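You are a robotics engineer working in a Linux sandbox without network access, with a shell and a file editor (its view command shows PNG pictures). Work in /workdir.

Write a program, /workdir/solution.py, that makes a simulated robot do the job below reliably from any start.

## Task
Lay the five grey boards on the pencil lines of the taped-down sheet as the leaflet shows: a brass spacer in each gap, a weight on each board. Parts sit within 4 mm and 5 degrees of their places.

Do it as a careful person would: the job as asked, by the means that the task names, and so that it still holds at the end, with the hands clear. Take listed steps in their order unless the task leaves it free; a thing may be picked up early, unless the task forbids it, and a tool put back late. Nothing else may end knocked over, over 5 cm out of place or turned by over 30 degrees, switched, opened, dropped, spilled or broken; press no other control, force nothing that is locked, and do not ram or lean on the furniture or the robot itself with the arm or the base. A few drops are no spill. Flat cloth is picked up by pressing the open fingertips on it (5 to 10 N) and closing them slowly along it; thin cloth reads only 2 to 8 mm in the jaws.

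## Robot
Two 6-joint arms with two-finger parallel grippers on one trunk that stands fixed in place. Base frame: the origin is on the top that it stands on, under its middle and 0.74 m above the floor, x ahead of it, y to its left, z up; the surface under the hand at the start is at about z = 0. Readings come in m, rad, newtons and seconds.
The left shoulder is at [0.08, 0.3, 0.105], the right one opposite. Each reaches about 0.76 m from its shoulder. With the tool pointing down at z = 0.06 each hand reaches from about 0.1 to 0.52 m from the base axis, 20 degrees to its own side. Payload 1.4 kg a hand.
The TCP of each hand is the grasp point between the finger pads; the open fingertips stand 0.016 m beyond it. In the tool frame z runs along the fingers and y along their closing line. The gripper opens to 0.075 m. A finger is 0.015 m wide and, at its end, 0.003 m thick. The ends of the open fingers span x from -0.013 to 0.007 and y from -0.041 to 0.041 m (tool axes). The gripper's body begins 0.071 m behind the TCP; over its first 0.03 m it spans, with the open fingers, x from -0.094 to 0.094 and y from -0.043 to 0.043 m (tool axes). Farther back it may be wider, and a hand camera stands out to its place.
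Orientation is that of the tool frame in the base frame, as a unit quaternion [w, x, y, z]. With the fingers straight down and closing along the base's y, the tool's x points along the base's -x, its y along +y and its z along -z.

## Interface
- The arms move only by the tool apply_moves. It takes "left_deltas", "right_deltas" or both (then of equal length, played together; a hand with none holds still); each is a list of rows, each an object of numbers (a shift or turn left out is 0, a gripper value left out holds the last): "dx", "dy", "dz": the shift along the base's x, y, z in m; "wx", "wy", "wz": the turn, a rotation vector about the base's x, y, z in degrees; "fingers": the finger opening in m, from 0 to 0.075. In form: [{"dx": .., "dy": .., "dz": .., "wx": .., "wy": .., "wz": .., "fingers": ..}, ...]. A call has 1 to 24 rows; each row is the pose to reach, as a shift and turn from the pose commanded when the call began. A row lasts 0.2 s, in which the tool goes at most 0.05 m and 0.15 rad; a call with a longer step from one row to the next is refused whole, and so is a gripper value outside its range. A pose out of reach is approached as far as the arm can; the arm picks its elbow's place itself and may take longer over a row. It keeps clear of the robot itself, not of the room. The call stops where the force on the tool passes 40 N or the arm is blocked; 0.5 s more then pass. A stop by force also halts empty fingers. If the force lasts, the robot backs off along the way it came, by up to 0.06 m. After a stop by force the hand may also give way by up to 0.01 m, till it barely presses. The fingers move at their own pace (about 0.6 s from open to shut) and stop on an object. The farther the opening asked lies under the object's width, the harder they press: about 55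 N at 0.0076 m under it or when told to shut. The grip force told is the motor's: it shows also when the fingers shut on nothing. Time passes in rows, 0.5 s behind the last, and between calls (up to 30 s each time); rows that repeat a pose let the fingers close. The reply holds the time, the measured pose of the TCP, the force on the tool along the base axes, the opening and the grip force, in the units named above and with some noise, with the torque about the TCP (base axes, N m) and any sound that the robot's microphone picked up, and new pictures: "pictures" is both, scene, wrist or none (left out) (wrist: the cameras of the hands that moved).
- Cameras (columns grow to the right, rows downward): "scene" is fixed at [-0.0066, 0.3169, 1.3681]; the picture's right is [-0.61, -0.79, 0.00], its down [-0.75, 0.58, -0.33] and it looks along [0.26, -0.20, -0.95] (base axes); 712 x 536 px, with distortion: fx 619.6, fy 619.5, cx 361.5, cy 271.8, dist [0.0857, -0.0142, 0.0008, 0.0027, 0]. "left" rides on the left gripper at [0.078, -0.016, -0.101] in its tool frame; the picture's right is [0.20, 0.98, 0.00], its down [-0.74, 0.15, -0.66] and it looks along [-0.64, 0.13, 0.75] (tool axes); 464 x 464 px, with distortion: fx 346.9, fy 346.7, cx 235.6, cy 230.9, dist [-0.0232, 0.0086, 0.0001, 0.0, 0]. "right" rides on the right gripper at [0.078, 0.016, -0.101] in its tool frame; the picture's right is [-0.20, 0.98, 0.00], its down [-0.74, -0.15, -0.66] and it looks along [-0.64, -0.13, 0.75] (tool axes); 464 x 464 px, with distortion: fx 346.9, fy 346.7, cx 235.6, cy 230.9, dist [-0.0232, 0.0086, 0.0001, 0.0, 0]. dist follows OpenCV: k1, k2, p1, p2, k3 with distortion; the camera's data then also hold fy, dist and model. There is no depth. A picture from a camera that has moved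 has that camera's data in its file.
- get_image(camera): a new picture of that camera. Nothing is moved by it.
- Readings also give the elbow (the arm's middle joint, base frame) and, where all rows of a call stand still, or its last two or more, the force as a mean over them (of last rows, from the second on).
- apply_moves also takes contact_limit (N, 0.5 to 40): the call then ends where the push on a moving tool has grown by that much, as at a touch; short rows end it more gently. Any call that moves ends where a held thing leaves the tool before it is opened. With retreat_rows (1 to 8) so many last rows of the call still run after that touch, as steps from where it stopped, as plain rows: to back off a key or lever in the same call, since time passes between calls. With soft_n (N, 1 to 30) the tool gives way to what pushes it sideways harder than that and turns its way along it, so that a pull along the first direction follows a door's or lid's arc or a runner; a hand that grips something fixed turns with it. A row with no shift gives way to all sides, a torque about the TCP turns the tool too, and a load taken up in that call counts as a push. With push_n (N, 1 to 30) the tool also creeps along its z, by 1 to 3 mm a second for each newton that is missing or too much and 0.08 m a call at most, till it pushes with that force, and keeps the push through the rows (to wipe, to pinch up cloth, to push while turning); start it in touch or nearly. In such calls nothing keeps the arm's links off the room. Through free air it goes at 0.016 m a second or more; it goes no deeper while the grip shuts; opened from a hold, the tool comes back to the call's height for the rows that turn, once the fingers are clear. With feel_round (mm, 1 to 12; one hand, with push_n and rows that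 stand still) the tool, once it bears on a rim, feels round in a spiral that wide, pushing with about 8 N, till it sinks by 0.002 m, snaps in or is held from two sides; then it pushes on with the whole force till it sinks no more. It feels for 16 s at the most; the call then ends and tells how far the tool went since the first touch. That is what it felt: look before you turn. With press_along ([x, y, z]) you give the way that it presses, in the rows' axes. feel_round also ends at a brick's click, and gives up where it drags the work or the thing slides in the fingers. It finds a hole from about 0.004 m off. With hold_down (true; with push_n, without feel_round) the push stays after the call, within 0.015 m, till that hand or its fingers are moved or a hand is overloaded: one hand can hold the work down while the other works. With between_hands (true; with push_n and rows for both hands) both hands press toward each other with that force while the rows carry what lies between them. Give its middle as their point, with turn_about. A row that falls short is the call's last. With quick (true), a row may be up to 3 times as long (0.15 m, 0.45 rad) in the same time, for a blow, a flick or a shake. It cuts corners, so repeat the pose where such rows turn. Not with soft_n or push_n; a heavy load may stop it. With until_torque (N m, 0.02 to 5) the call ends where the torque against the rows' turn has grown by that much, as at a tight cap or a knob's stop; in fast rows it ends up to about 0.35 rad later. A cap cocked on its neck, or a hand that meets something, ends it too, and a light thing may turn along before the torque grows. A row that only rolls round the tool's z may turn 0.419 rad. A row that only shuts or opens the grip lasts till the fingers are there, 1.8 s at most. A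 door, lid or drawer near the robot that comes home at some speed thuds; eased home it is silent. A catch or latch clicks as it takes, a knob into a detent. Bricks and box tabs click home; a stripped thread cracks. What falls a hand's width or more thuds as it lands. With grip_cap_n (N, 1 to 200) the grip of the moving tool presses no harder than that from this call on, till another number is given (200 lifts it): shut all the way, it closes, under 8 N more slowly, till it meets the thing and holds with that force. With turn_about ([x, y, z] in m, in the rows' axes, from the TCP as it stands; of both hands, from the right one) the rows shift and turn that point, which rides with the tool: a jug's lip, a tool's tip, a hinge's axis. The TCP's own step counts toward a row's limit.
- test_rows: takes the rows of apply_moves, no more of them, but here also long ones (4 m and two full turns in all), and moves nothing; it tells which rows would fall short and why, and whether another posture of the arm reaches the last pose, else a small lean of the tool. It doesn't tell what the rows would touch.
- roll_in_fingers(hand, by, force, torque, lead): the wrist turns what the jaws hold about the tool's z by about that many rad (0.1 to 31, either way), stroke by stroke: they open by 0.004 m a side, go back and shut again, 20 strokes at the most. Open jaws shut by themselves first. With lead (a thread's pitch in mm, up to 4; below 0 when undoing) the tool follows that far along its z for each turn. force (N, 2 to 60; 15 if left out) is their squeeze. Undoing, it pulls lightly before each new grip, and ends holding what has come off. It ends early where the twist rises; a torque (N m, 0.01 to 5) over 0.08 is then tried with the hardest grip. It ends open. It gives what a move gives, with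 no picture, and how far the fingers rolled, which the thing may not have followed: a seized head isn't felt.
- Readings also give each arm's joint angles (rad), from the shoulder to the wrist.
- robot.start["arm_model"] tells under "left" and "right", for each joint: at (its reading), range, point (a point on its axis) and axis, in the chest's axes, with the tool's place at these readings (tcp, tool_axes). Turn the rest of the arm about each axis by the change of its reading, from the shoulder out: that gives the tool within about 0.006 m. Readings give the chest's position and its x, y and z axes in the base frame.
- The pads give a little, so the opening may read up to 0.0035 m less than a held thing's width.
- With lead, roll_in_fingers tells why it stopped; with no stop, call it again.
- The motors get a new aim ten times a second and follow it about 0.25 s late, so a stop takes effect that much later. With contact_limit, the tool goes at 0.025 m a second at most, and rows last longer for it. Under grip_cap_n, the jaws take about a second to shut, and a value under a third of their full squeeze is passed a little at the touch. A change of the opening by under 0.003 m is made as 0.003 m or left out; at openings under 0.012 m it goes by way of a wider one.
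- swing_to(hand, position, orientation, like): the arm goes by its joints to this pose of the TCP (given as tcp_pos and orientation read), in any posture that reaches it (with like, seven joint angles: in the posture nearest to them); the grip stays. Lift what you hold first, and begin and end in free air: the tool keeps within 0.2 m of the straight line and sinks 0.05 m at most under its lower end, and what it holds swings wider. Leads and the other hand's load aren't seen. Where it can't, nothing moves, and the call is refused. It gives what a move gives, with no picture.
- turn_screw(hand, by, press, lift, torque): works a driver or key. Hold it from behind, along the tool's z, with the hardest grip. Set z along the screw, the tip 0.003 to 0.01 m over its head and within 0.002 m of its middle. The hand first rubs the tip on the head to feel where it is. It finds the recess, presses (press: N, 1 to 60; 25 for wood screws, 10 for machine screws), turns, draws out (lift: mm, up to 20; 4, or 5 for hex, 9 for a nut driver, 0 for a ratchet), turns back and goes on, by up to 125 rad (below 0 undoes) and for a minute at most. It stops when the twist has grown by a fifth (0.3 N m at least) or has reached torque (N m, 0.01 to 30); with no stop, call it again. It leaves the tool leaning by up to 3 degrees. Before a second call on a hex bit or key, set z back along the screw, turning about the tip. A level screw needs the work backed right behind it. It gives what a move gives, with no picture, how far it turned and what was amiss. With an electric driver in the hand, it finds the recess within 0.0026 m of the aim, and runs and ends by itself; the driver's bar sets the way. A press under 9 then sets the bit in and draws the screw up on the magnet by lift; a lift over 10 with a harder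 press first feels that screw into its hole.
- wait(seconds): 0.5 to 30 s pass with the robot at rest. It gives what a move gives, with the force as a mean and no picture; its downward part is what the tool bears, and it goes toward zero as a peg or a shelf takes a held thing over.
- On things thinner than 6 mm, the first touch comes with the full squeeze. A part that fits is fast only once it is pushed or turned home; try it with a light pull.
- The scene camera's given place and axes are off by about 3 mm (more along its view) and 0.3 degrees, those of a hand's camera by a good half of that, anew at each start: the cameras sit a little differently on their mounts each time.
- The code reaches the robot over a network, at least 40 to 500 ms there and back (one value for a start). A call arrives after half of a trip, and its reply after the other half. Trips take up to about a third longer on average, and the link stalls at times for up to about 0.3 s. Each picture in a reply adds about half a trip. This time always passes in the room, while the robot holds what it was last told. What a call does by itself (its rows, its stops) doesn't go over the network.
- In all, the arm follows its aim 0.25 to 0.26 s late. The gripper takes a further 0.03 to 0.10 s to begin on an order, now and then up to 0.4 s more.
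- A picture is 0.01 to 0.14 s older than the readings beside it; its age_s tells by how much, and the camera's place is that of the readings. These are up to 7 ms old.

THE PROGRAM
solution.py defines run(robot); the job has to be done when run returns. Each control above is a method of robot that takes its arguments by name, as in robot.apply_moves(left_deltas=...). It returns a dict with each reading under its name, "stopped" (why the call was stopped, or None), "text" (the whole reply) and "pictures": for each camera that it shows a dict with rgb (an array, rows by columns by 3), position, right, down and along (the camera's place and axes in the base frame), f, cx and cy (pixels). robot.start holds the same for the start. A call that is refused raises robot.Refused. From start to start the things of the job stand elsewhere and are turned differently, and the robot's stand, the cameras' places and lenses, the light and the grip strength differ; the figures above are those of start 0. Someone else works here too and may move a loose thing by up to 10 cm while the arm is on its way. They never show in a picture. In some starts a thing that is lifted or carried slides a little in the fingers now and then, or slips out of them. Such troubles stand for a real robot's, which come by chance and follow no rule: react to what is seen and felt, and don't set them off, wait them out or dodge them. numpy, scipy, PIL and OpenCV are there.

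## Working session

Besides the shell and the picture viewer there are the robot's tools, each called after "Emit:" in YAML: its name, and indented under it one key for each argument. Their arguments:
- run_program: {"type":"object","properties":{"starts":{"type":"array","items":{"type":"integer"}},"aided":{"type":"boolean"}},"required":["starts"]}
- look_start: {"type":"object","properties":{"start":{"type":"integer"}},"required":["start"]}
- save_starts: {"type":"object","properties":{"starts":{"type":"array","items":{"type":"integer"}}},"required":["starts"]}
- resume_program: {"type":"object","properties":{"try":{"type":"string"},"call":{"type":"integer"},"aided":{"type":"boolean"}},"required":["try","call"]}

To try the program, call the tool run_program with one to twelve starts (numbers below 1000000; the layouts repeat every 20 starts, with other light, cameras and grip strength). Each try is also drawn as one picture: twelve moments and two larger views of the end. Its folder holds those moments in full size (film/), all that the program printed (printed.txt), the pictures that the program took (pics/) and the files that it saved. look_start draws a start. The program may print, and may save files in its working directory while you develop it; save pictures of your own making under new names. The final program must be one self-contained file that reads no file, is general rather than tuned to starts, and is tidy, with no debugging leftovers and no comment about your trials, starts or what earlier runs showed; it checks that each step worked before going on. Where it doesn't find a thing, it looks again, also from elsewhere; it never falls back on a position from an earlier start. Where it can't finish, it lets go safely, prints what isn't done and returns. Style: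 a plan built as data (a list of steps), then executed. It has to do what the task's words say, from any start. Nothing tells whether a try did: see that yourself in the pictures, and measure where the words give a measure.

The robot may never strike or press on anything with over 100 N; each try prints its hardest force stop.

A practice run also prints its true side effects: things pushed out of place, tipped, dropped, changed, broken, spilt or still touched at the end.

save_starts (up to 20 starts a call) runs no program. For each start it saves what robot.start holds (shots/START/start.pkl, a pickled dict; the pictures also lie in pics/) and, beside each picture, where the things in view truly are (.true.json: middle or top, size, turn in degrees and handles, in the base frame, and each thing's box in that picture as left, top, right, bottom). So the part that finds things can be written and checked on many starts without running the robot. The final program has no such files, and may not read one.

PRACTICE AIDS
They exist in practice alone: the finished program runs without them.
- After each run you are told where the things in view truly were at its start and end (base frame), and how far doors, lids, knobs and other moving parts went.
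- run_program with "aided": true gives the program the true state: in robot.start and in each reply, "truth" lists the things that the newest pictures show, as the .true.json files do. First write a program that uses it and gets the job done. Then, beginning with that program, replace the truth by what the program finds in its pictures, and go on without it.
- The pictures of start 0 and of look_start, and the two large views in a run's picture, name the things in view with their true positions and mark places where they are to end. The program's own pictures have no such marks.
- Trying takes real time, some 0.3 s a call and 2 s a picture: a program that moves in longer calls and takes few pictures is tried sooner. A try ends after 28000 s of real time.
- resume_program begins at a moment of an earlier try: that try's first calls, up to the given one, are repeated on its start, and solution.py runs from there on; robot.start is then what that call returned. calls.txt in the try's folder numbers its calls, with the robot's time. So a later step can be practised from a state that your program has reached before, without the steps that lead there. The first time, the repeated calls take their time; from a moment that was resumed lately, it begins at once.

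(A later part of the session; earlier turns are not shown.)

```bash
cd /workdir && ls && ls src && cat mk.sh && wc -l src/* && cat src/p1_geometry.py src/p2_arm.py
```

```text
base.py
cal0.py
dev_e5.py
dev_e6.py
dl.py
lib0.py
mk.sh
old
pics
plot.py
runs
sh.py
shots
solution.py
src
start0
t1.py
t2.py
t3.py
t4.py
t5.py
t6.py
v
vis0.py
p1_geometry.py
p2_arm.py
p3_room.py
p4_view.py
p5_things.py
p6_look.py
#!/bin/bash
cat src/p*.py "$@" > solution.py
   83 src/p1_geometry.py
  210 src/p2_arm.py
  163 src/p3_room.py
  205 src/p4_view.py
  237 src/p5_things.py
   82 src/p6_look.py
  980 total
"""Lay out the five boards of a box on the pencil lines, with spacers and weights.

The arms are first calibrated on the pencil lines, the table is surveyed with the hand
cameras, and then the leaflet's steps (see PLAN) are done and checked one by one.
All lengths are in metres and all poses are 4 x 4 matrices in the table's frame.
"""
import itertools
from dataclasses import dataclass, field
from functools import cached_property

import cv2
import numpy as np
from scipy import ndimage
from scipy.spatial.transform import Rotation

X, Y, Z = np.eye(3)
DEG, MM = np.pi / 180, 1e-3
DOWN = np.diag([-1.0, 1.0, -1.0])


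class Trouble(Exception):
    """Something did not work as it was meant to."""


# ---------------------------------------------------------------- poses

def turn(vector):
    """Rotation matrices of rotation vectors."""
    vector = np.array(vector, float)
    return Rotation.from_rotvec(vector.reshape(-1, 3)).as_matrix().reshape(vector.shape + (3,))


def about(axis, angle):
    return turn(np.multiply.outer(angle, axis))


def pose(rotation=np.eye(3), place=(0, 0, 0)):
    place = np.asarray(place, float)
    result = np.zeros(np.broadcast_shapes(rotation.shape[:-2], place.shape[:-1]) + (4, 4))
    result[..., :3, :3], result[..., :3, 3], result[..., 3, 3] = rotation, place, 1
    return result


def shift(*place):
    return pose(place=place[0] if len(place) == 1 else place)


def inverse(frame):
    return np.linalg.inv(frame)


def carried(frame, points):
    """Points given in a frame, in the axes that the frame is given in."""
    return np.asarray(points) @ np.swapaxes(frame[..., :3, :3], -1, -2) + (
        frame[:3, 3] if frame.ndim == 2 else frame[..., None, :3, 3])


def difference(to, start):
    """Turn and shift (six numbers) that lead from one pose to another."""
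    rotation = to[..., :3, :3] @ np.swapaxes(start[..., :3, :3], -1, -2)
    vector = Rotation.from_matrix(rotation.reshape(-1, 3, 3)).as_rotvec()
    return np.concatenate([vector.reshape(rotation.shape[:-1]),
                           to[..., :3, 3] - start[..., :3, 3]], axis=-1)


def nudged(frame, step):
    """The pose after a turn about its own origin and a shift."""
    return pose(turn(step[..., :3]) @ frame[..., :3, :3], frame[..., :3, 3] + step[..., 3:])


def length(vector):
    return np.linalg.norm(vector, axis=-1)


def unit(vector):
    return vector / (length(vector)[..., None] + 1e-12)


def grid(*axes):
    """All combinations of the given values, one in a row."""
    return np.stack(np.meshgrid(*axes, indexing="ij"), axis=-1).reshape(-1, len(axes))


# ---------------------------------------------------------------- the arms

JOINT_LOW = np.array([-2.583, -1.536, 0.035, -1.536, 0.035, -2.059])
JOINT_HIGH = np.array([3.019, 2.059, 3.054, 1.536, 3.107, 2.059])
SHOULDER = np.array([0.02, 0, 0.105])
UPPER_ARM, FOREARM, WRIST_LINK = 0.264, np.array([0.245, 0, 0.06]), 0.074
WRIST_TO_TCP = np.array([0.044, 0, 0.1663])
LINK_MASSES = (1.4, 1.0, 0.45, 0.4, 0.7)
WIDEST = 0.075

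# Ways in which the true arm differs from its readings: usual value and spread.
ARM_ERRORS = {
    "offset": (np.zeros(6), np.array([1, 0.5, 0.5, 2.5, 2, 3.5]) * DEG),
    "flex": (np.array([0, 0.045, 0.11, 0.2, 0.13, 0]) * DEG,
             np.array([0.001, 0.03, 0.04, 0.1, 0.1, 0.1]) * DEG),
    "play": (np.array([0, 0.18, 0, 0.03, 0.1, 0.04]) * DEG,
             np.array([0.001, 0.1, 0.05, 0.06, 0.06, 0.05]) * DEG),
    "lag": (np.array([-0.07, 0, -0.01, -0.02, 0, -0.035]) * DEG, np.full(6, 0.03 * DEG)),
    "stand": (np.array([-0.1 * DEG, -0.7 * DEG, 0, 0, 0, 0]),
              np.array([0.3 * DEG, 0.45 * DEG, 0.01 * DEG, 15 * MM, 10 * MM, 3 * MM])),
    "mount": (np.zeros(6), np.array([0.18 * DEG] * 3 + [1.5 * MM, 1.5 * MM, 2.2 * MM])),
}
USUAL_ERRORS, ERROR_SPREAD = (np.array(column) for column in zip(*ARM_ERRORS.values()))
SIGHTING_NOISE = np.array([0.12 * DEG] * 3 + [0.45 * MM] * 3)
USUAL_FRICTION = np.array([3, 7, 6, 4.5, 5, 7]) * 1e-3


def forward(side, joints):
    """Tool pose, joint places and joint axes of an arm, reckoned from its foot."""
    swing = about(Z, -side * joints[..., 0])
    pitches = np.cumsum(joints[..., 1:4] - [0, np.pi / 2, np.pi / 2], axis=-1)
    upper, fore, link = (swing @ about(Y, pitches[..., i]) for i in range(3))
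    shoulder = swing @ SHOULDER
    elbow = shoulder + UPPER_ARM * upper[..., 2]
    knuckle = elbow + fore @ FOREARM
    wrist = knuckle - WRIST_LINK * link[..., 2]
    hand = (link @ about(X, side * (joints[..., 4] - np.pi / 2))
            @ about(Z, side * joints[..., 5]) @ DOWN)
    places = np.stack([shoulder, shoulder, elbow, knuckle, wrist, wrist], axis=-2)
    axes = np.stack([-side * swing[..., 2], swing[..., 1], swing[..., 1], swing[..., 1],
                     side * link[..., 0], -side * hand[..., 2]], axis=-2)
    return pose(hand, wrist + hand @ WRIST_TO_TCP), places, axes


def backward(side, tool):
    """Joint angles for tool poses, and how much stretch of the arm they leave."""
    wrist = tool[..., :3, 3] - tool[..., :3, :3] @ WRIST_TO_TCP - SHOULDER[2] * Z
    bearing = np.arctan2(wrist[..., 1], wrist[..., 0])
    hand = about(Z, -bearing) @ tool[..., :3, :3] @ DOWN
    pitch = np.arctan2(hand[..., 0, 2], hand[..., 2, 2])
    out = length(wrist[..., :2]) - SHOULDER[0] + WRIST_LINK * np.sin(pitch)
    up = wrist[..., 2] + WRIST_LINK * np.cos(pitch)
    span, a, b = np.hypot(out, up), UPPER_ARM, length(FOREARM)
    shoulder = np.arctan2(out, up) - np.arccos(
        np.clip((a * a + span * span - b * b) / (2 * a * span), -1, 1))
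    elbow = np.arctan2(FOREARM[2], FOREARM[0]) + np.arccos(
        np.clip((span * span - a * a - b * b) / (2 * a * b), -1, 1))
    joints = np.stack([-side * bearing, shoulder, elbow, pitch + np.pi - shoulder - elbow,
                       np.pi / 2 - side * np.arcsin(np.clip(hand[..., 1, 2], -1, 1)),
                       side * np.arctan2(hand[..., 1, 0], hand[..., 1, 1])], axis=-1)
    return joints, a + b - span


def gravity_torques(side, joints, load):
    tool, places, axes = forward(side, joints)
    middles = [(places[..., i, :] + places[..., i + 1, :]) / 2 for i in (1, 2, 3)]
    middles += [places[..., 4, :], places[..., 5, :] + tool[..., :3, :3] @ [0.012, 0, 0.07],
                tool[..., :3, 3]]
    torques = np.zeros(joints.shape)
    for last, (mass, middle) in enumerate(zip(LINK_MASSES + (load,), middles), start=2):
        moment = np.cross(middle[..., None, :] - places, -9.81 * mass * Z)
        torques[..., :last] += (moment * axes).sum(-1)[..., :last]
    return torques


def camera_pose(picture):
    axes = np.array([picture["right"], picture["down"], picture["along"]]).T
    return pose(Rotation.from_matrix(axes).as_matrix(), picture["position"])


class Arm:
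    """One arm. It takes and gives true poses, and makes up for the friction in its joints."""

    def __init__(self, robot, name):
        self.robot, self.name = robot, name
        self.side = 1 if name == "left" else -1
        self.foot = shift(0.06, 0.3 * self.side, 0)
        self.errors, self.sightings = USUAL_ERRORS.copy(), []
        self.doubt = np.diag(ERROR_SPREAD.ravel() ** 2)
        self.friction, self.sag, self.stops = USUAL_FRICTION.copy(), np.zeros(6), []
        self.load, self.white = 0.0, None
        self.read(robot.start)
        self.aim = self.joints
        self.nominal_mount = (inverse(self.foot @ forward(self.side, self.joints)[0])
                              @ camera_pose(robot.start["pictures"][name]))

    def read(self, reply):
        w, x, y, z = reply[self.name + "_orientation"]
        tool = pose(Rotation.from_quat([x, y, z, w]).as_matrix(), reply[self.name + "_tcp_pos"])
        self.joints = backward(self.side, inverse(self.foot) @ tool)[0]
        self.width = reply[self.name + "_width"]
        self.squeeze = reply[self.name + "_gripper_force"]

    # From readings to true poses and back.

    def slack(self, joints, push, errors):
        torques = gravity_torques(self.side, joints, self.load)
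        offset, flex, play, lag = errors[:4]
        return offset + flex * torques + play * np.tanh(torques / 0.05) + lag * np.tanh(push / 1e-3)

    def stand(self, errors):
        return nudged(self.foot, errors[4])

    def tool_at(self, joints, push=0.0, errors=None):
        errors = self.errors if errors is None else errors
        return self.stand(errors) @ forward(self.side, joints + self.slack(joints, push, errors))[0]

    def mount(self, errors=None):
        """The camera's pose in the tool frame."""
        return nudged(self.nominal_mount, (self.errors if errors is None else errors)[5])

    @property
    def tool(self):
        return self.tool_at(self.joints, self.aim - self.joints)

    def solve(self, tool, push=0.0):
        """Joint readings for true tool poses, and how far (rad) each keeps from a limit."""
        true, stretch = backward(self.side, inverse(self.stand(self.errors)) @ tool)
        joints = true - self.slack(true - self.errors[0], push, self.errors)
        room = np.minimum(joints - JOINT_LOW, JOINT_HIGH - joints).min(-1)
        return joints, np.minimum(room, 8 * stretch)

    def camera_at(self, joints, push, errors):
        return self.tool_at(joints, push, errors) @ self.mount(errors)

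    def calibrate(self, camera):
        """Take in that the camera is now seen to have this true pose."""
        self.sightings.append((self.joints, self.aim - self.joints, camera))
        joints, pushes, cameras = (np.array(column) for column in zip(*self.sightings))
        ahead = shift(0, 0, 0.15)

        def misfit(scaled):
            errors = USUAL_ERRORS + scaled.reshape(-1, 6) * ERROR_SPREAD
            reckoned = self.camera_at(joints, pushes, errors)
            return (difference(reckoned @ ahead, cameras @ ahead) / SIGHTING_NOISE).ravel()

        scaled = ((self.errors - USUAL_ERRORS) / ERROR_SPREAD).ravel()
        ones = np.eye(scaled.size)
        for _ in range(3):
            now = misfit(scaled)
            slopes = np.array([misfit(scaled + 1e-3 * one) - now for one in ones]).T / 1e-3
            weights = 1 / (1 + (now / 3) ** 2) if len(joints) > 5 else np.ones(now.size)
            certainty = slopes.T * weights @ slopes + ones
            scaled = scaled - np.linalg.solve(certainty, slopes.T * weights @ now + scaled)
        self.errors = USUAL_ERRORS + scaled.reshape(-1, 6) * ERROR_SPREAD
        self.doubt = np.linalg.inv(certainty) * np.outer(ERROR_SPREAD, ERROR_SPREAD)

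    # Moving.

    def send(self, aims, fingers=None, step=0.04, **options):
        """Command the joints through these aims, in rows that are short enough."""
        rows, last = [], self.aim
        for aim in aims:
            for count in itertools.count(1):
                part = np.linspace(last, aim, count + 1)
                tools = forward(self.side, part)[0]
                steps = difference(tools[1:], tools[:-1])
                if length(steps[:, 3:]).max() < step and length(steps[:, :3]).max() < 0.14:
                    break
            rows += list(part[1:])
            last = aim
        for first in range(0, len(rows), 24):
            part = np.array(rows[first:first + 24])
            steps = difference(forward(self.side, part)[0], forward(self.side, self.aim)[0])
            names = ("wx", "wy", "wz", "dx", "dy", "dz")
            deltas = [dict(zip(names, (row / ([DEG] * 3 + [1] * 3)).tolist())) for row in steps]
            if fingers is not None:
                deltas = [dict(row, fingers=float(fingers)) for row in deltas]
            reply = self.robot.apply_moves(**{self.name + "_deltas": deltas}, **options)
            self.read(reply)
            self.aim = part[-1]
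            if reply["stopped"] or any("out of reach" in key for key in reply):
                self.aim = self.joints
                raise Trouble(f"the {self.name} arm stopped short ({reply['stopped']})")

    def follow(self, path, **options):
        """Pass through joint readings; each joint's aim leads by its friction."""
        aims, last, lead = [], self.joints, self.aim - self.joints
        for joints in path:
            way = joints - last
            moving = np.abs(way) > 4e-4
            lead = np.where(moving, self.sag + np.sign(way) * self.friction, lead)
            last = np.where(moving, joints, last)
            aims.append(last + lead)
        self.send(aims, **options)

    def glide(self, tool, step=0.01, **options):
        """Move the tool in a straight line."""
        start = self.tool
        way = difference(tool, start)
        count = int(max(length(way[3:]) / step, length(way[:3]) / (5 * step))) + 1
        path, room = self.solve(nudged(start, np.outer(np.arange(1, count + 1) / count, way)))
        if room.min() < 0.01:
            raise Trouble(f"the {self.name} arm cannot reach there")
        self.follow(path, **options)

    def grip(self, fingers, **options):
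        self.send([self.aim] * 2, fingers=fingers, **options)
```

```bash
cd /workdir && cat src/p3_room.py src/p4_view.py
```

```text
# ---------------------------------------------------------------- shapes

@dataclass
class Solid:
    """An upright box or cylinder in a thing's frame; `size` is x, y (or diameter) and height."""
    size: tuple
    bottom: float = 0.0
    round: bool = False
    stuff: str = ""

    @cached_property
    def corners(self):
        x, y, height = self.size
        ring = (about(Z, np.arange(24) * 15 * DEG) @ X * x / 2 if self.round
                else grid([-x / 2, x / 2], [-y / 2, y / 2], [0]))
        return np.vstack([ring + self.bottom * Z, ring + (self.bottom + height) * Z])

    def distance(self, points):
        beyond = np.abs(points - (self.bottom + self.size[2] / 2) * Z) - np.array(self.size) / 2
        if self.round:
            beyond[..., :2] = (length(points[..., :2]) - self.size[0] / 2)[..., None] - [0, 1]
        return length(np.maximum(beyond, 0)) + np.minimum(beyond.max(-1), 0)


# Cross-sections of a finger: tool z, inner and outer face (from the pad), back and front edge.
FINGER = np.array([[16, 0, 3.2, -7.5, 6.5], [-13, 0.5, 8.5, -25, 6.5],
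                   [-50, 3, 27, -68, 6], [-66, 4, 28, -88, 6]]) * MM
# Balls round the rest of the hand: tool x, y, z and radius.
HAND_BALLS = np.vstack([
    grid([-0.079, -0.056, -0.032, -0.009], np.linspace(-0.035, 0.035, 4), [-0.083], [0.016]),
    grid([-0.044], [0], [-0.115, -0.145, -0.175], [0.036]),
    [[0.02, 0, -0.112, 0.02], [0.05, 0, -0.112, 0.02]],
    grid([0.086], [-0.016, 0.016], [-0.11], [0.022])])


def finger_hulls(width):
    """Corners of convex pieces that make up the two fingers."""
    for sign in (-1, 1):
        sections = [grid([back, front], sign * (width / 2 + np.array([inner, outer])), [z])
                    for z, inner, outer, back, front in FINGER]
        yield from (np.vstack(pair) for pair in zip(sections, sections[1:]))


def hand_balls(width):
    """Balls (x, y, z, radius) on the hand; the farther from the tips, the more margin."""
    balls = [HAND_BALLS]
    for z in np.array([16, 7, -3, -13, -25, -37, -50, -66]) * MM:
        inner, outer, back, front = (np.interp(-z, -FINGER[:, 0], c) for c in FINGER.T[1:])
        across = np.linspace(back, front, int((front - back) / 0.016) + 2)
        faces = width / 2 + np.array([inner, outer])
        balls.append(grid(across, np.r_[-faces, faces], [z], [0.04 * (FINGER[0, 0] - z)]))
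    return np.vstack(balls)


# ---------------------------------------------------------------- the room

SHEET_HEIGHT, PAPER, MAT = 0.012, 0.29, 0.32
STAND_POST = Solid((0.1, 0.1, 1.4), round=True)
ARM_COLUMN = Solid((0.11, 0.11, 0.15), round=True)
CELL, ROOM_CORNER, ROOM_CELLS = 0.01, np.array([-0.15, -0.75, 0.055]), (105, 151, 30)
LOW_CLUTTER, TALL_CLUTTER = 0.13, 0.3


class Room:
    """What the arms have to keep clear of: known things, and space not yet seen to be free."""

    def __init__(self, sheet, arms):
        self.sheet, self.things = sheet, []
        self.fixed = [(sheet, Solid((MAT, MAT, 0.1), -0.1)), (np.eye(4), STAND_POST)]
        self.fixed += [(arm.foot, ARM_COLUMN) for arm in arms]
        cells = ROOM_CORNER + CELL * grid(*map(np.arange, ROOM_CELLS))
        local = carried(inverse(sheet), cells)
        height = np.where(local[:, 0] > MAT / 2, TALL_CLUTTER, LOW_CLUTTER)
        self.unseen = cells[(cells[:, 2] < height) & (np.abs(local[:, :2]).max(1) > MAT / 2)]

    def clear_away(self, free):
        self.unseen = self.unseen[~free]
        self.__dict__.pop("depth", None)

    @cached_property
    def depth(self):
        """How deep each cell lies in unseen space (below zero: how far from it)."""
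        full = np.zeros(ROOM_CELLS, bool)
        full[tuple(np.rint((self.unseen - ROOM_CORNER) / CELL).astype(int).T)] = True
        return CELL * np.where(full, ndimage.distance_transform_edt(full) - 0.5,
                               0.5 - ndimage.distance_transform_edt(~full))

    def clearance(self, points, radii, ignore=()):
        """Least distance of sets of balls from the table and from all that is known."""
        solids = self.fixed + [(thing.pose, solid) for thing in self.things
                               if thing not in ignore for solid in thing.kind.solids]
        least = (points[..., 2] - radii).min(-1)
        low, high = points.reshape(-1, 3).min(0), points.reshape(-1, 3).max(0)
        for frame, solid in solids:
            place = frame[:3, 3]
            if length(place - np.clip(place, low, high)) < length(solid.size) + 0.08:
                away = solid.distance(carried(inverse(frame), points)) - radii
                least = np.minimum(least, away.min(-1))
        return least

    def intrusion(self, points, radii):
        """How far sets of balls reach into unseen space, with a margin."""
        cells = np.moveaxis((points - ROOM_CORNER) / CELL, -1, 0)
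        depth = ndimage.map_coordinates(self.depth, cells, order=1, mode="nearest")
        return np.maximum(depth + radii + 0.008, 0).max(-1)

    def risk(self, arm, joints, width, load=None, ignore=(), margin=0.015):
        """A cost for each posture; it is over 1000 where the arm would touch something."""
        balls = hand_balls(width) if load is None else np.vstack([hand_balls(width), load])
        tool, places, _ = forward(arm.side, joints + arm.errors[0])
        stand = arm.stand(arm.errors)
        elbow, knuckle = places[..., 2, :], places[..., 3, :]
        forearm = np.stack([knuckle + share * (elbow - knuckle) for share in (0, 0.2, 0.4)], -2)
        points = np.concatenate([carried(arm.tool_at(joints), balls[:, :3]),
                                 carried(stand, forearm)], axis=-2)
        radii = np.r_[balls[:, 3], [0.04] * 3]
        clearance = self.clearance(points, radii, ignore)
        return (20 * np.maximum(1 - clearance / margin, 0) ** 2 + 1000 * (clearance < 0)
                + 500 * self.intrusion(points, radii))


# ---------------------------------------------------------------- ways through the room

def raised(arm, joints, rise):
    """A posture above this one; the tool tilts and draws in as far as reach demands."""
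    tool = arm.tool_at(joints)
    out = unit((tool[:3, 3] - arm.foot[:3, 3]) * [1, 1, 0])
    tilt, back = grid(np.arange(0, 61, 6) * DEG, np.arange(0, 0.16, 0.02)).T
    steps = np.hstack([np.outer(tilt, np.cross(out, Z)), rise * Z - np.outer(back, out)])
    postures, room = arm.solve(nudged(tool, steps))
    return postures[np.argmin(tilt + 8 * back + 100 * (room < 0.05))] if room.max() > 0.05 else joints


def best_way(room, arm, goal, width, load=None, ignore=()):
    """The lowest clear path of joint readings to a posture, and its cost."""
    start = arm.joints
    heights = arm.tool_at(np.array([start, goal]))[:, 2, 3]
    at_ends = room.risk(arm, np.array([start, goal]), width, load, ignore)
    options = []
    for level in (0, 0.1, 0.15, 0.2, 0.26, 0.33):
        if level and level <= heights.min():
            continue
        above = [raised(arm, joints, level - height) if level > height else joints
                 for joints, height in zip((start, goal), heights)]
        corners = [start] + above + [goal]
        samples = np.vstack([np.linspace(a, b, int(np.abs(b - a).max() / 0.05) + 2)
                             for a, b in zip(corners, corners[1:])])
        risks = room.risk(arm, samples, width, load, ignore)
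        excess = max(risks.max() - at_ends.max(), 0)
        options.append((excess + risks.mean() + 5 * level, corners[1:]))
        if risks.max() < 0.5:
            break
    cost, path = min(options, key=lambda option: option[0])
    return [joints for joints, before in zip(path, [start] + path) if joints is not before], cost


def travel(room, arm, goal, fingers=None, load=None, ignore=(), **options):
    path, cost = best_way(room, arm, goal, max(arm.width, fingers or 0), load, ignore)
    if cost > 900:
        raise Trouble(f"the {arm.name} arm has no clear way")
    arm.follow(path, fingers=fingers, **options)


# ---------------------------------------------------------------- pictures

def sample(image, pixels):
    """Values of an image at fractional pixel positions (column, row)."""
    where = [pixels[..., 1], pixels[..., 0]]
    if image.ndim == 3:
        return np.stack([sample(image[..., i], pixels) for i in range(image.shape[2])], -1)
    return ndimage.map_coordinates(image, where, order=1, mode="nearest", output=np.float32)


class View:
    """A picture with the true pose of its camera; `hand` holds the hulls that block it."""

    def __init__(self, picture, camera, white=None, hand=()):
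        self.picture, self.camera, self.hand = picture, camera, hand
        self.place = camera[:3, 3]
        self.rgb = picture["rgb"].astype(np.float32) / np.float32(255 if white is None else white)

    def local(self, points):
        return (points - self.place) @ self.camera[:3, :3]

    def project(self, points):
        local, lens = self.local(points), self.picture
        x, y = np.moveaxis(np.clip(local[..., :2] / np.maximum(local[..., 2:], 1e-4), -2, 2), -1, 0)
        k1, k2, p1, p2, k3 = lens["dist"]
        r2 = np.minimum(x * x + y * y, 1.5)
        scale = 1 + r2 * (k1 + r2 * (k2 + r2 * k3))
        return np.stack([
            (x * scale + 2 * p1 * x * y + p2 * (r2 + 2 * x * x)) * lens["f"] + lens["cx"],
            (y * scale + 2 * p2 * x * y + p1 * (r2 + 2 * y * y)) * lens["fy"] + lens["cy"]], -1)

    def slopes(self, points, normals, pivot):
        """How far points move along picture directions as their thing turns and shifts."""
        local = self.local(points)
        inward = -(normals * local[:, :2]).sum(1) / local[:, 2]
        pull = np.c_[normals, inward] * self.picture["f"] / local[:, 2:] @ self.camera[:3, :3].T
        return np.hstack([np.cross(points - pivot, pull), pull])

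    def shadow(self, hulls, grow=0):
        """The pixels that convex hulls cover."""
        mask = np.zeros(self.rgb.shape[:2], np.uint8)
        for hull in hulls:
            if self.local(hull)[:, 2].max() > 0:
                outline = cv2.convexHull(self.project(hull).astype(np.float32))
                cv2.fillConvexPoly(mask, np.rint(outline * 16).astype(np.int32), 1, shift=4)
        kernel = cv2.getStructuringElement(cv2.MORPH_ELLIPSE, (2 * abs(grow) + 1,) * 2)
        return (cv2.dilate if grow > 0 else cv2.erode)(mask, kernel) > 0

    @cached_property
    def free(self):
        """The pixels that show the room and not the hand."""
        return np.pad(~self.shadow(self.hand, 4)[2:-2, 2:-2], 2)

    def on(self, mask, pixels):
        """A mask's values at pixel positions; outside the picture, those of its rim."""
        column, row = np.moveaxis(np.rint(pixels).astype(int), -1, 0)
        return mask[np.clip(row, 0, mask.shape[0] - 1), np.clip(column, 0, mask.shape[1] - 1)]

    @cached_property
    def shade(self):
        """The logarithm of the brightness."""
        return np.log(cv2.GaussianBlur(self.rgb.mean(2), (0, 0), 0.7) + 0.02)

    @cached_property
    def smooth(self):
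        return cv2.GaussianBlur(self.rgb, (0, 0), 0.6)

    @cached_property
    def stuff(self):
        """Which pixels show which material, judged by their colour against the paper's."""
        red, green, blue = np.moveaxis(np.log(cv2.GaussianBlur(self.rgb, (0, 0), 1.1) + 0.02), 2, 0)
        warm, tint = red - blue, green - (red + blue) / 2
        brass = tint > np.maximum(0.125, 0.035 + 0.15 * warm)
        iron = (tint > 0.06) & (warm < 0.15) & (green < -0.8)
        return {"brass": brass & ~iron, "iron": iron,
                "card": (warm > 0.095) & (warm < 0.27) & (np.abs(tint - 0.015) < 0.03),
                "wood": (warm > 0.35) & ~brass,
                "table": (warm < -0.025) & (tint < 0.035) & (green > -1.15)}


def hand_view(arm):
    picture = arm.robot.get_image(camera=arm.name)["pictures"][arm.name]
    tool, reach = arm.tool, arm.side * (arm.width / 2 + np.array([-0.034, 0.03]))
    hulls = [*finger_hulls(arm.width), grid([-0.02, 0.008], reach, [-0.074, -0.063]),
             grid([-0.094, 0.004], [-0.048, 0.048], [-0.1, -0.071])]
    return View(picture, tool @ arm.mount(), arm.white, [carried(tool, hull) for hull in hulls])


def refine(start, measure, spread, reaches, usual=None):
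    """Fit a pose to picture measurements, which are sought less and less far from it.

    `measure(pose, reach)` gives slopes, misses and weights; `spread` (turn, shift) tells how
    far the pose may well lie from the usual one.
    """
    fitted, hold = start, 1 / np.asarray(spread) ** 2
    for reach in reaches:
        slopes, misses, weights = measure(fitted, reach)
        away = difference(fitted, start if usual is None else usual)
        fitted = nudged(fitted, np.linalg.solve(slopes.T * weights @ slopes + np.diag(hold),
                                                slopes.T * weights @ misses - hold * away))
    return fitted


def edge_points(corners, spacing):
    """Points along the sides of a polygon, and the direction of their side."""
    points, ways = [], []
    for a, b in zip(corners, np.roll(corners, -1, axis=0)):
        count = max(int(length(b - a) / spacing), 2)
        points.append(a + np.linspace(0.05, 0.95, count)[:, None] * (b - a))
        ways.append(np.tile(unit(b - a), (count, 1)))
    return np.vstack(points), np.vstack(ways)


def rectangle(x, y, z=0.0):
    return np.array([[-x, -y, 2 * z], [x, -y, 2 * z], [x, y, 2 * z], [-x, y, 2 * z]]) / 2


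def across(view, points, ways):
    """Pixels of edge points, with unit vectors along and across the edge in the picture."""
    pixels = view.project(points)
    along = unit(view.project(points + MM * ways) - pixels)
    return pixels, along, along[:, ::-1] * [1, -1]


# ---------------------------------------------------------------- the sheet

FLOOR_SIZE, WALL_HEIGHT, GAP, BOARD = (0.13, 0.11), 0.05, 0.006, 0.0023
PENCIL = 0.5 * MM


def pencil_lines():
    x, y = FLOOR_SIZE
    out = GAP + WALL_HEIGHT / 2
    outlines = [(0, 0, x, y)]
    outlines += [(0, sign * (y / 2 + out), x, WALL_HEIGHT) for sign in (-1, 1)]
    outlines += [(sign * (x / 2 + out), 0, WALL_HEIGHT, y) for sign in (-1, 1)]
    lines = [edge_points(rectangle(a + PENCIL, b + PENCIL) + [u, v, 0], 0.003)
             for u, v, a, b in outlines]
    return [np.vstack(column) for column in zip(*lines)]


LINE_POINTS, LINE_WAYS = pencil_lines()


def find_sheet(view):
    """The rough pose of the white sheet on its dark mat, or None."""
    step = 0.003
    xs, ys = np.arange(-0.1, 0.8, step), np.arange(-0.65, 0.65, step)
    pixels = view.project(grid(xs, ys, [SHEET_HEIGHT])).reshape(len(xs), len(ys), 2)
    shade, seen = sample(view.shade, pixels), view.on(view.free, pixels)
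    shade = np.where(seen, shade - np.median(shade[seen]), 0).astype(np.float32)
    offsets = grid(*[np.arange(-76, 77) * step] * 2, [0])
    best = (0.7, None)
    for yaw in np.arange(-45, 45) * DEG:
        ring = np.abs(offsets @ about(Z, yaw)).max(1).reshape(153, 153)
        paper = np.abs(ring - PAPER / 2 + 0.006) < 0.006
        mat = (ring > PAPER / 2) & (ring < MAT / 2 - 0.003)
        kernel = (paper / paper.sum() - mat / mat.sum()).astype(np.float32)
        contrast = cv2.filter2D(shade, -1, kernel, borderType=cv2.BORDER_CONSTANT)
        i, j = np.unravel_index(contrast.argmax(), contrast.shape)
        if contrast[i, j] > best[0]:
            best = contrast[i, j], pose(about(Z, yaw), [xs[i], ys[j], SHEET_HEIGHT])
    return best[1]


def fit_lines(view, guesses):
    """The pose at which the bare sheet's pencil lines appear in a view, or None."""
    ground = cv2.morphologyEx(view.shade, cv2.MORPH_CLOSE, np.ones((7, 7)))
    paper = (ground > np.percentile(ground, 90) - 0.7) & view.free
    paper = ndimage.binary_erosion(paper, np.ones((7, 7)))
    away = ndimage.distance_transform_edt((ground - view.shade) * paper < 0.06)
    downhill = -np.dstack(np.gradient(cv2.GaussianBlur(away, (0, 0), 1))[::-1])
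    offsets = np.arange(-2.5, 2.6, 0.25)

    def roughly(sheet, reach):
        points = carried(sheet, LINE_POINTS[::3])
        pixels = view.project(points)
        misses = sample(away, pixels)
        weights = view.on(paper, pixels) / (1 + (misses / reach) ** 2) ** 2 / reach ** 2
        return view.slopes(points, sample(downhill, pixels), sheet[:3, 3]), misses, weights

    def agreement(sheet):
        pixels = view.project(carried(sheet, LINE_POINTS))
        return (view.on(paper, pixels) * (np.exp(-sample(away, pixels) ** 2 / 2) - 0.4)).sum()

    def finely(sheet, reach):
        points = carried(sheet, LINE_POINTS)
        pixels, along, normals = across(view, points, LINE_WAYS @ sheet[:3, :3].T)
        scan = pixels[:, None] + offsets[:, None] * normals[:, None]
        profile = np.mean([sample(view.shade, scan + k * along[:, None]) for k in range(-2, 3)], 0)
        dark = np.minimum(profile[:, :1], profile[:, -1:]) - profile
        core = np.maximum(dark - 0.3 * dark.max(1, keepdims=True), 0)
        misses = core @ offsets / (core.sum(1) + 1e-9)
        weights = view.on(paper, pixels) * (dark.max(1) > 0.03) / (1 + (misses / reach) ** 2)
        return view.slopes(points, normals, sheet[:3, 3]), misses, 10 * weights

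    spread = [0.06] * 3 + [0.03] * 3
    tries = [refine(guess, roughly, spread, (20, 12, 8, 5, 4, 3, 2, 2, 1.5)) for guess in guesses]
    sheet = refine(max(tries, key=agreement), finely, spread, (1, 1, 0.5, 0.5, 0.5))
    _, misses, weights = finely(sheet, 0.5)
    matched = ((weights > 0) & (np.abs(misses) < 0.5)).sum()
    in_sight = view.on(view.free, view.project(carried(sheet, LINE_POINTS))).sum()
    return sheet if matched > max(0.7 * in_sight, 0.5 * len(LINE_POINTS)) else None
```

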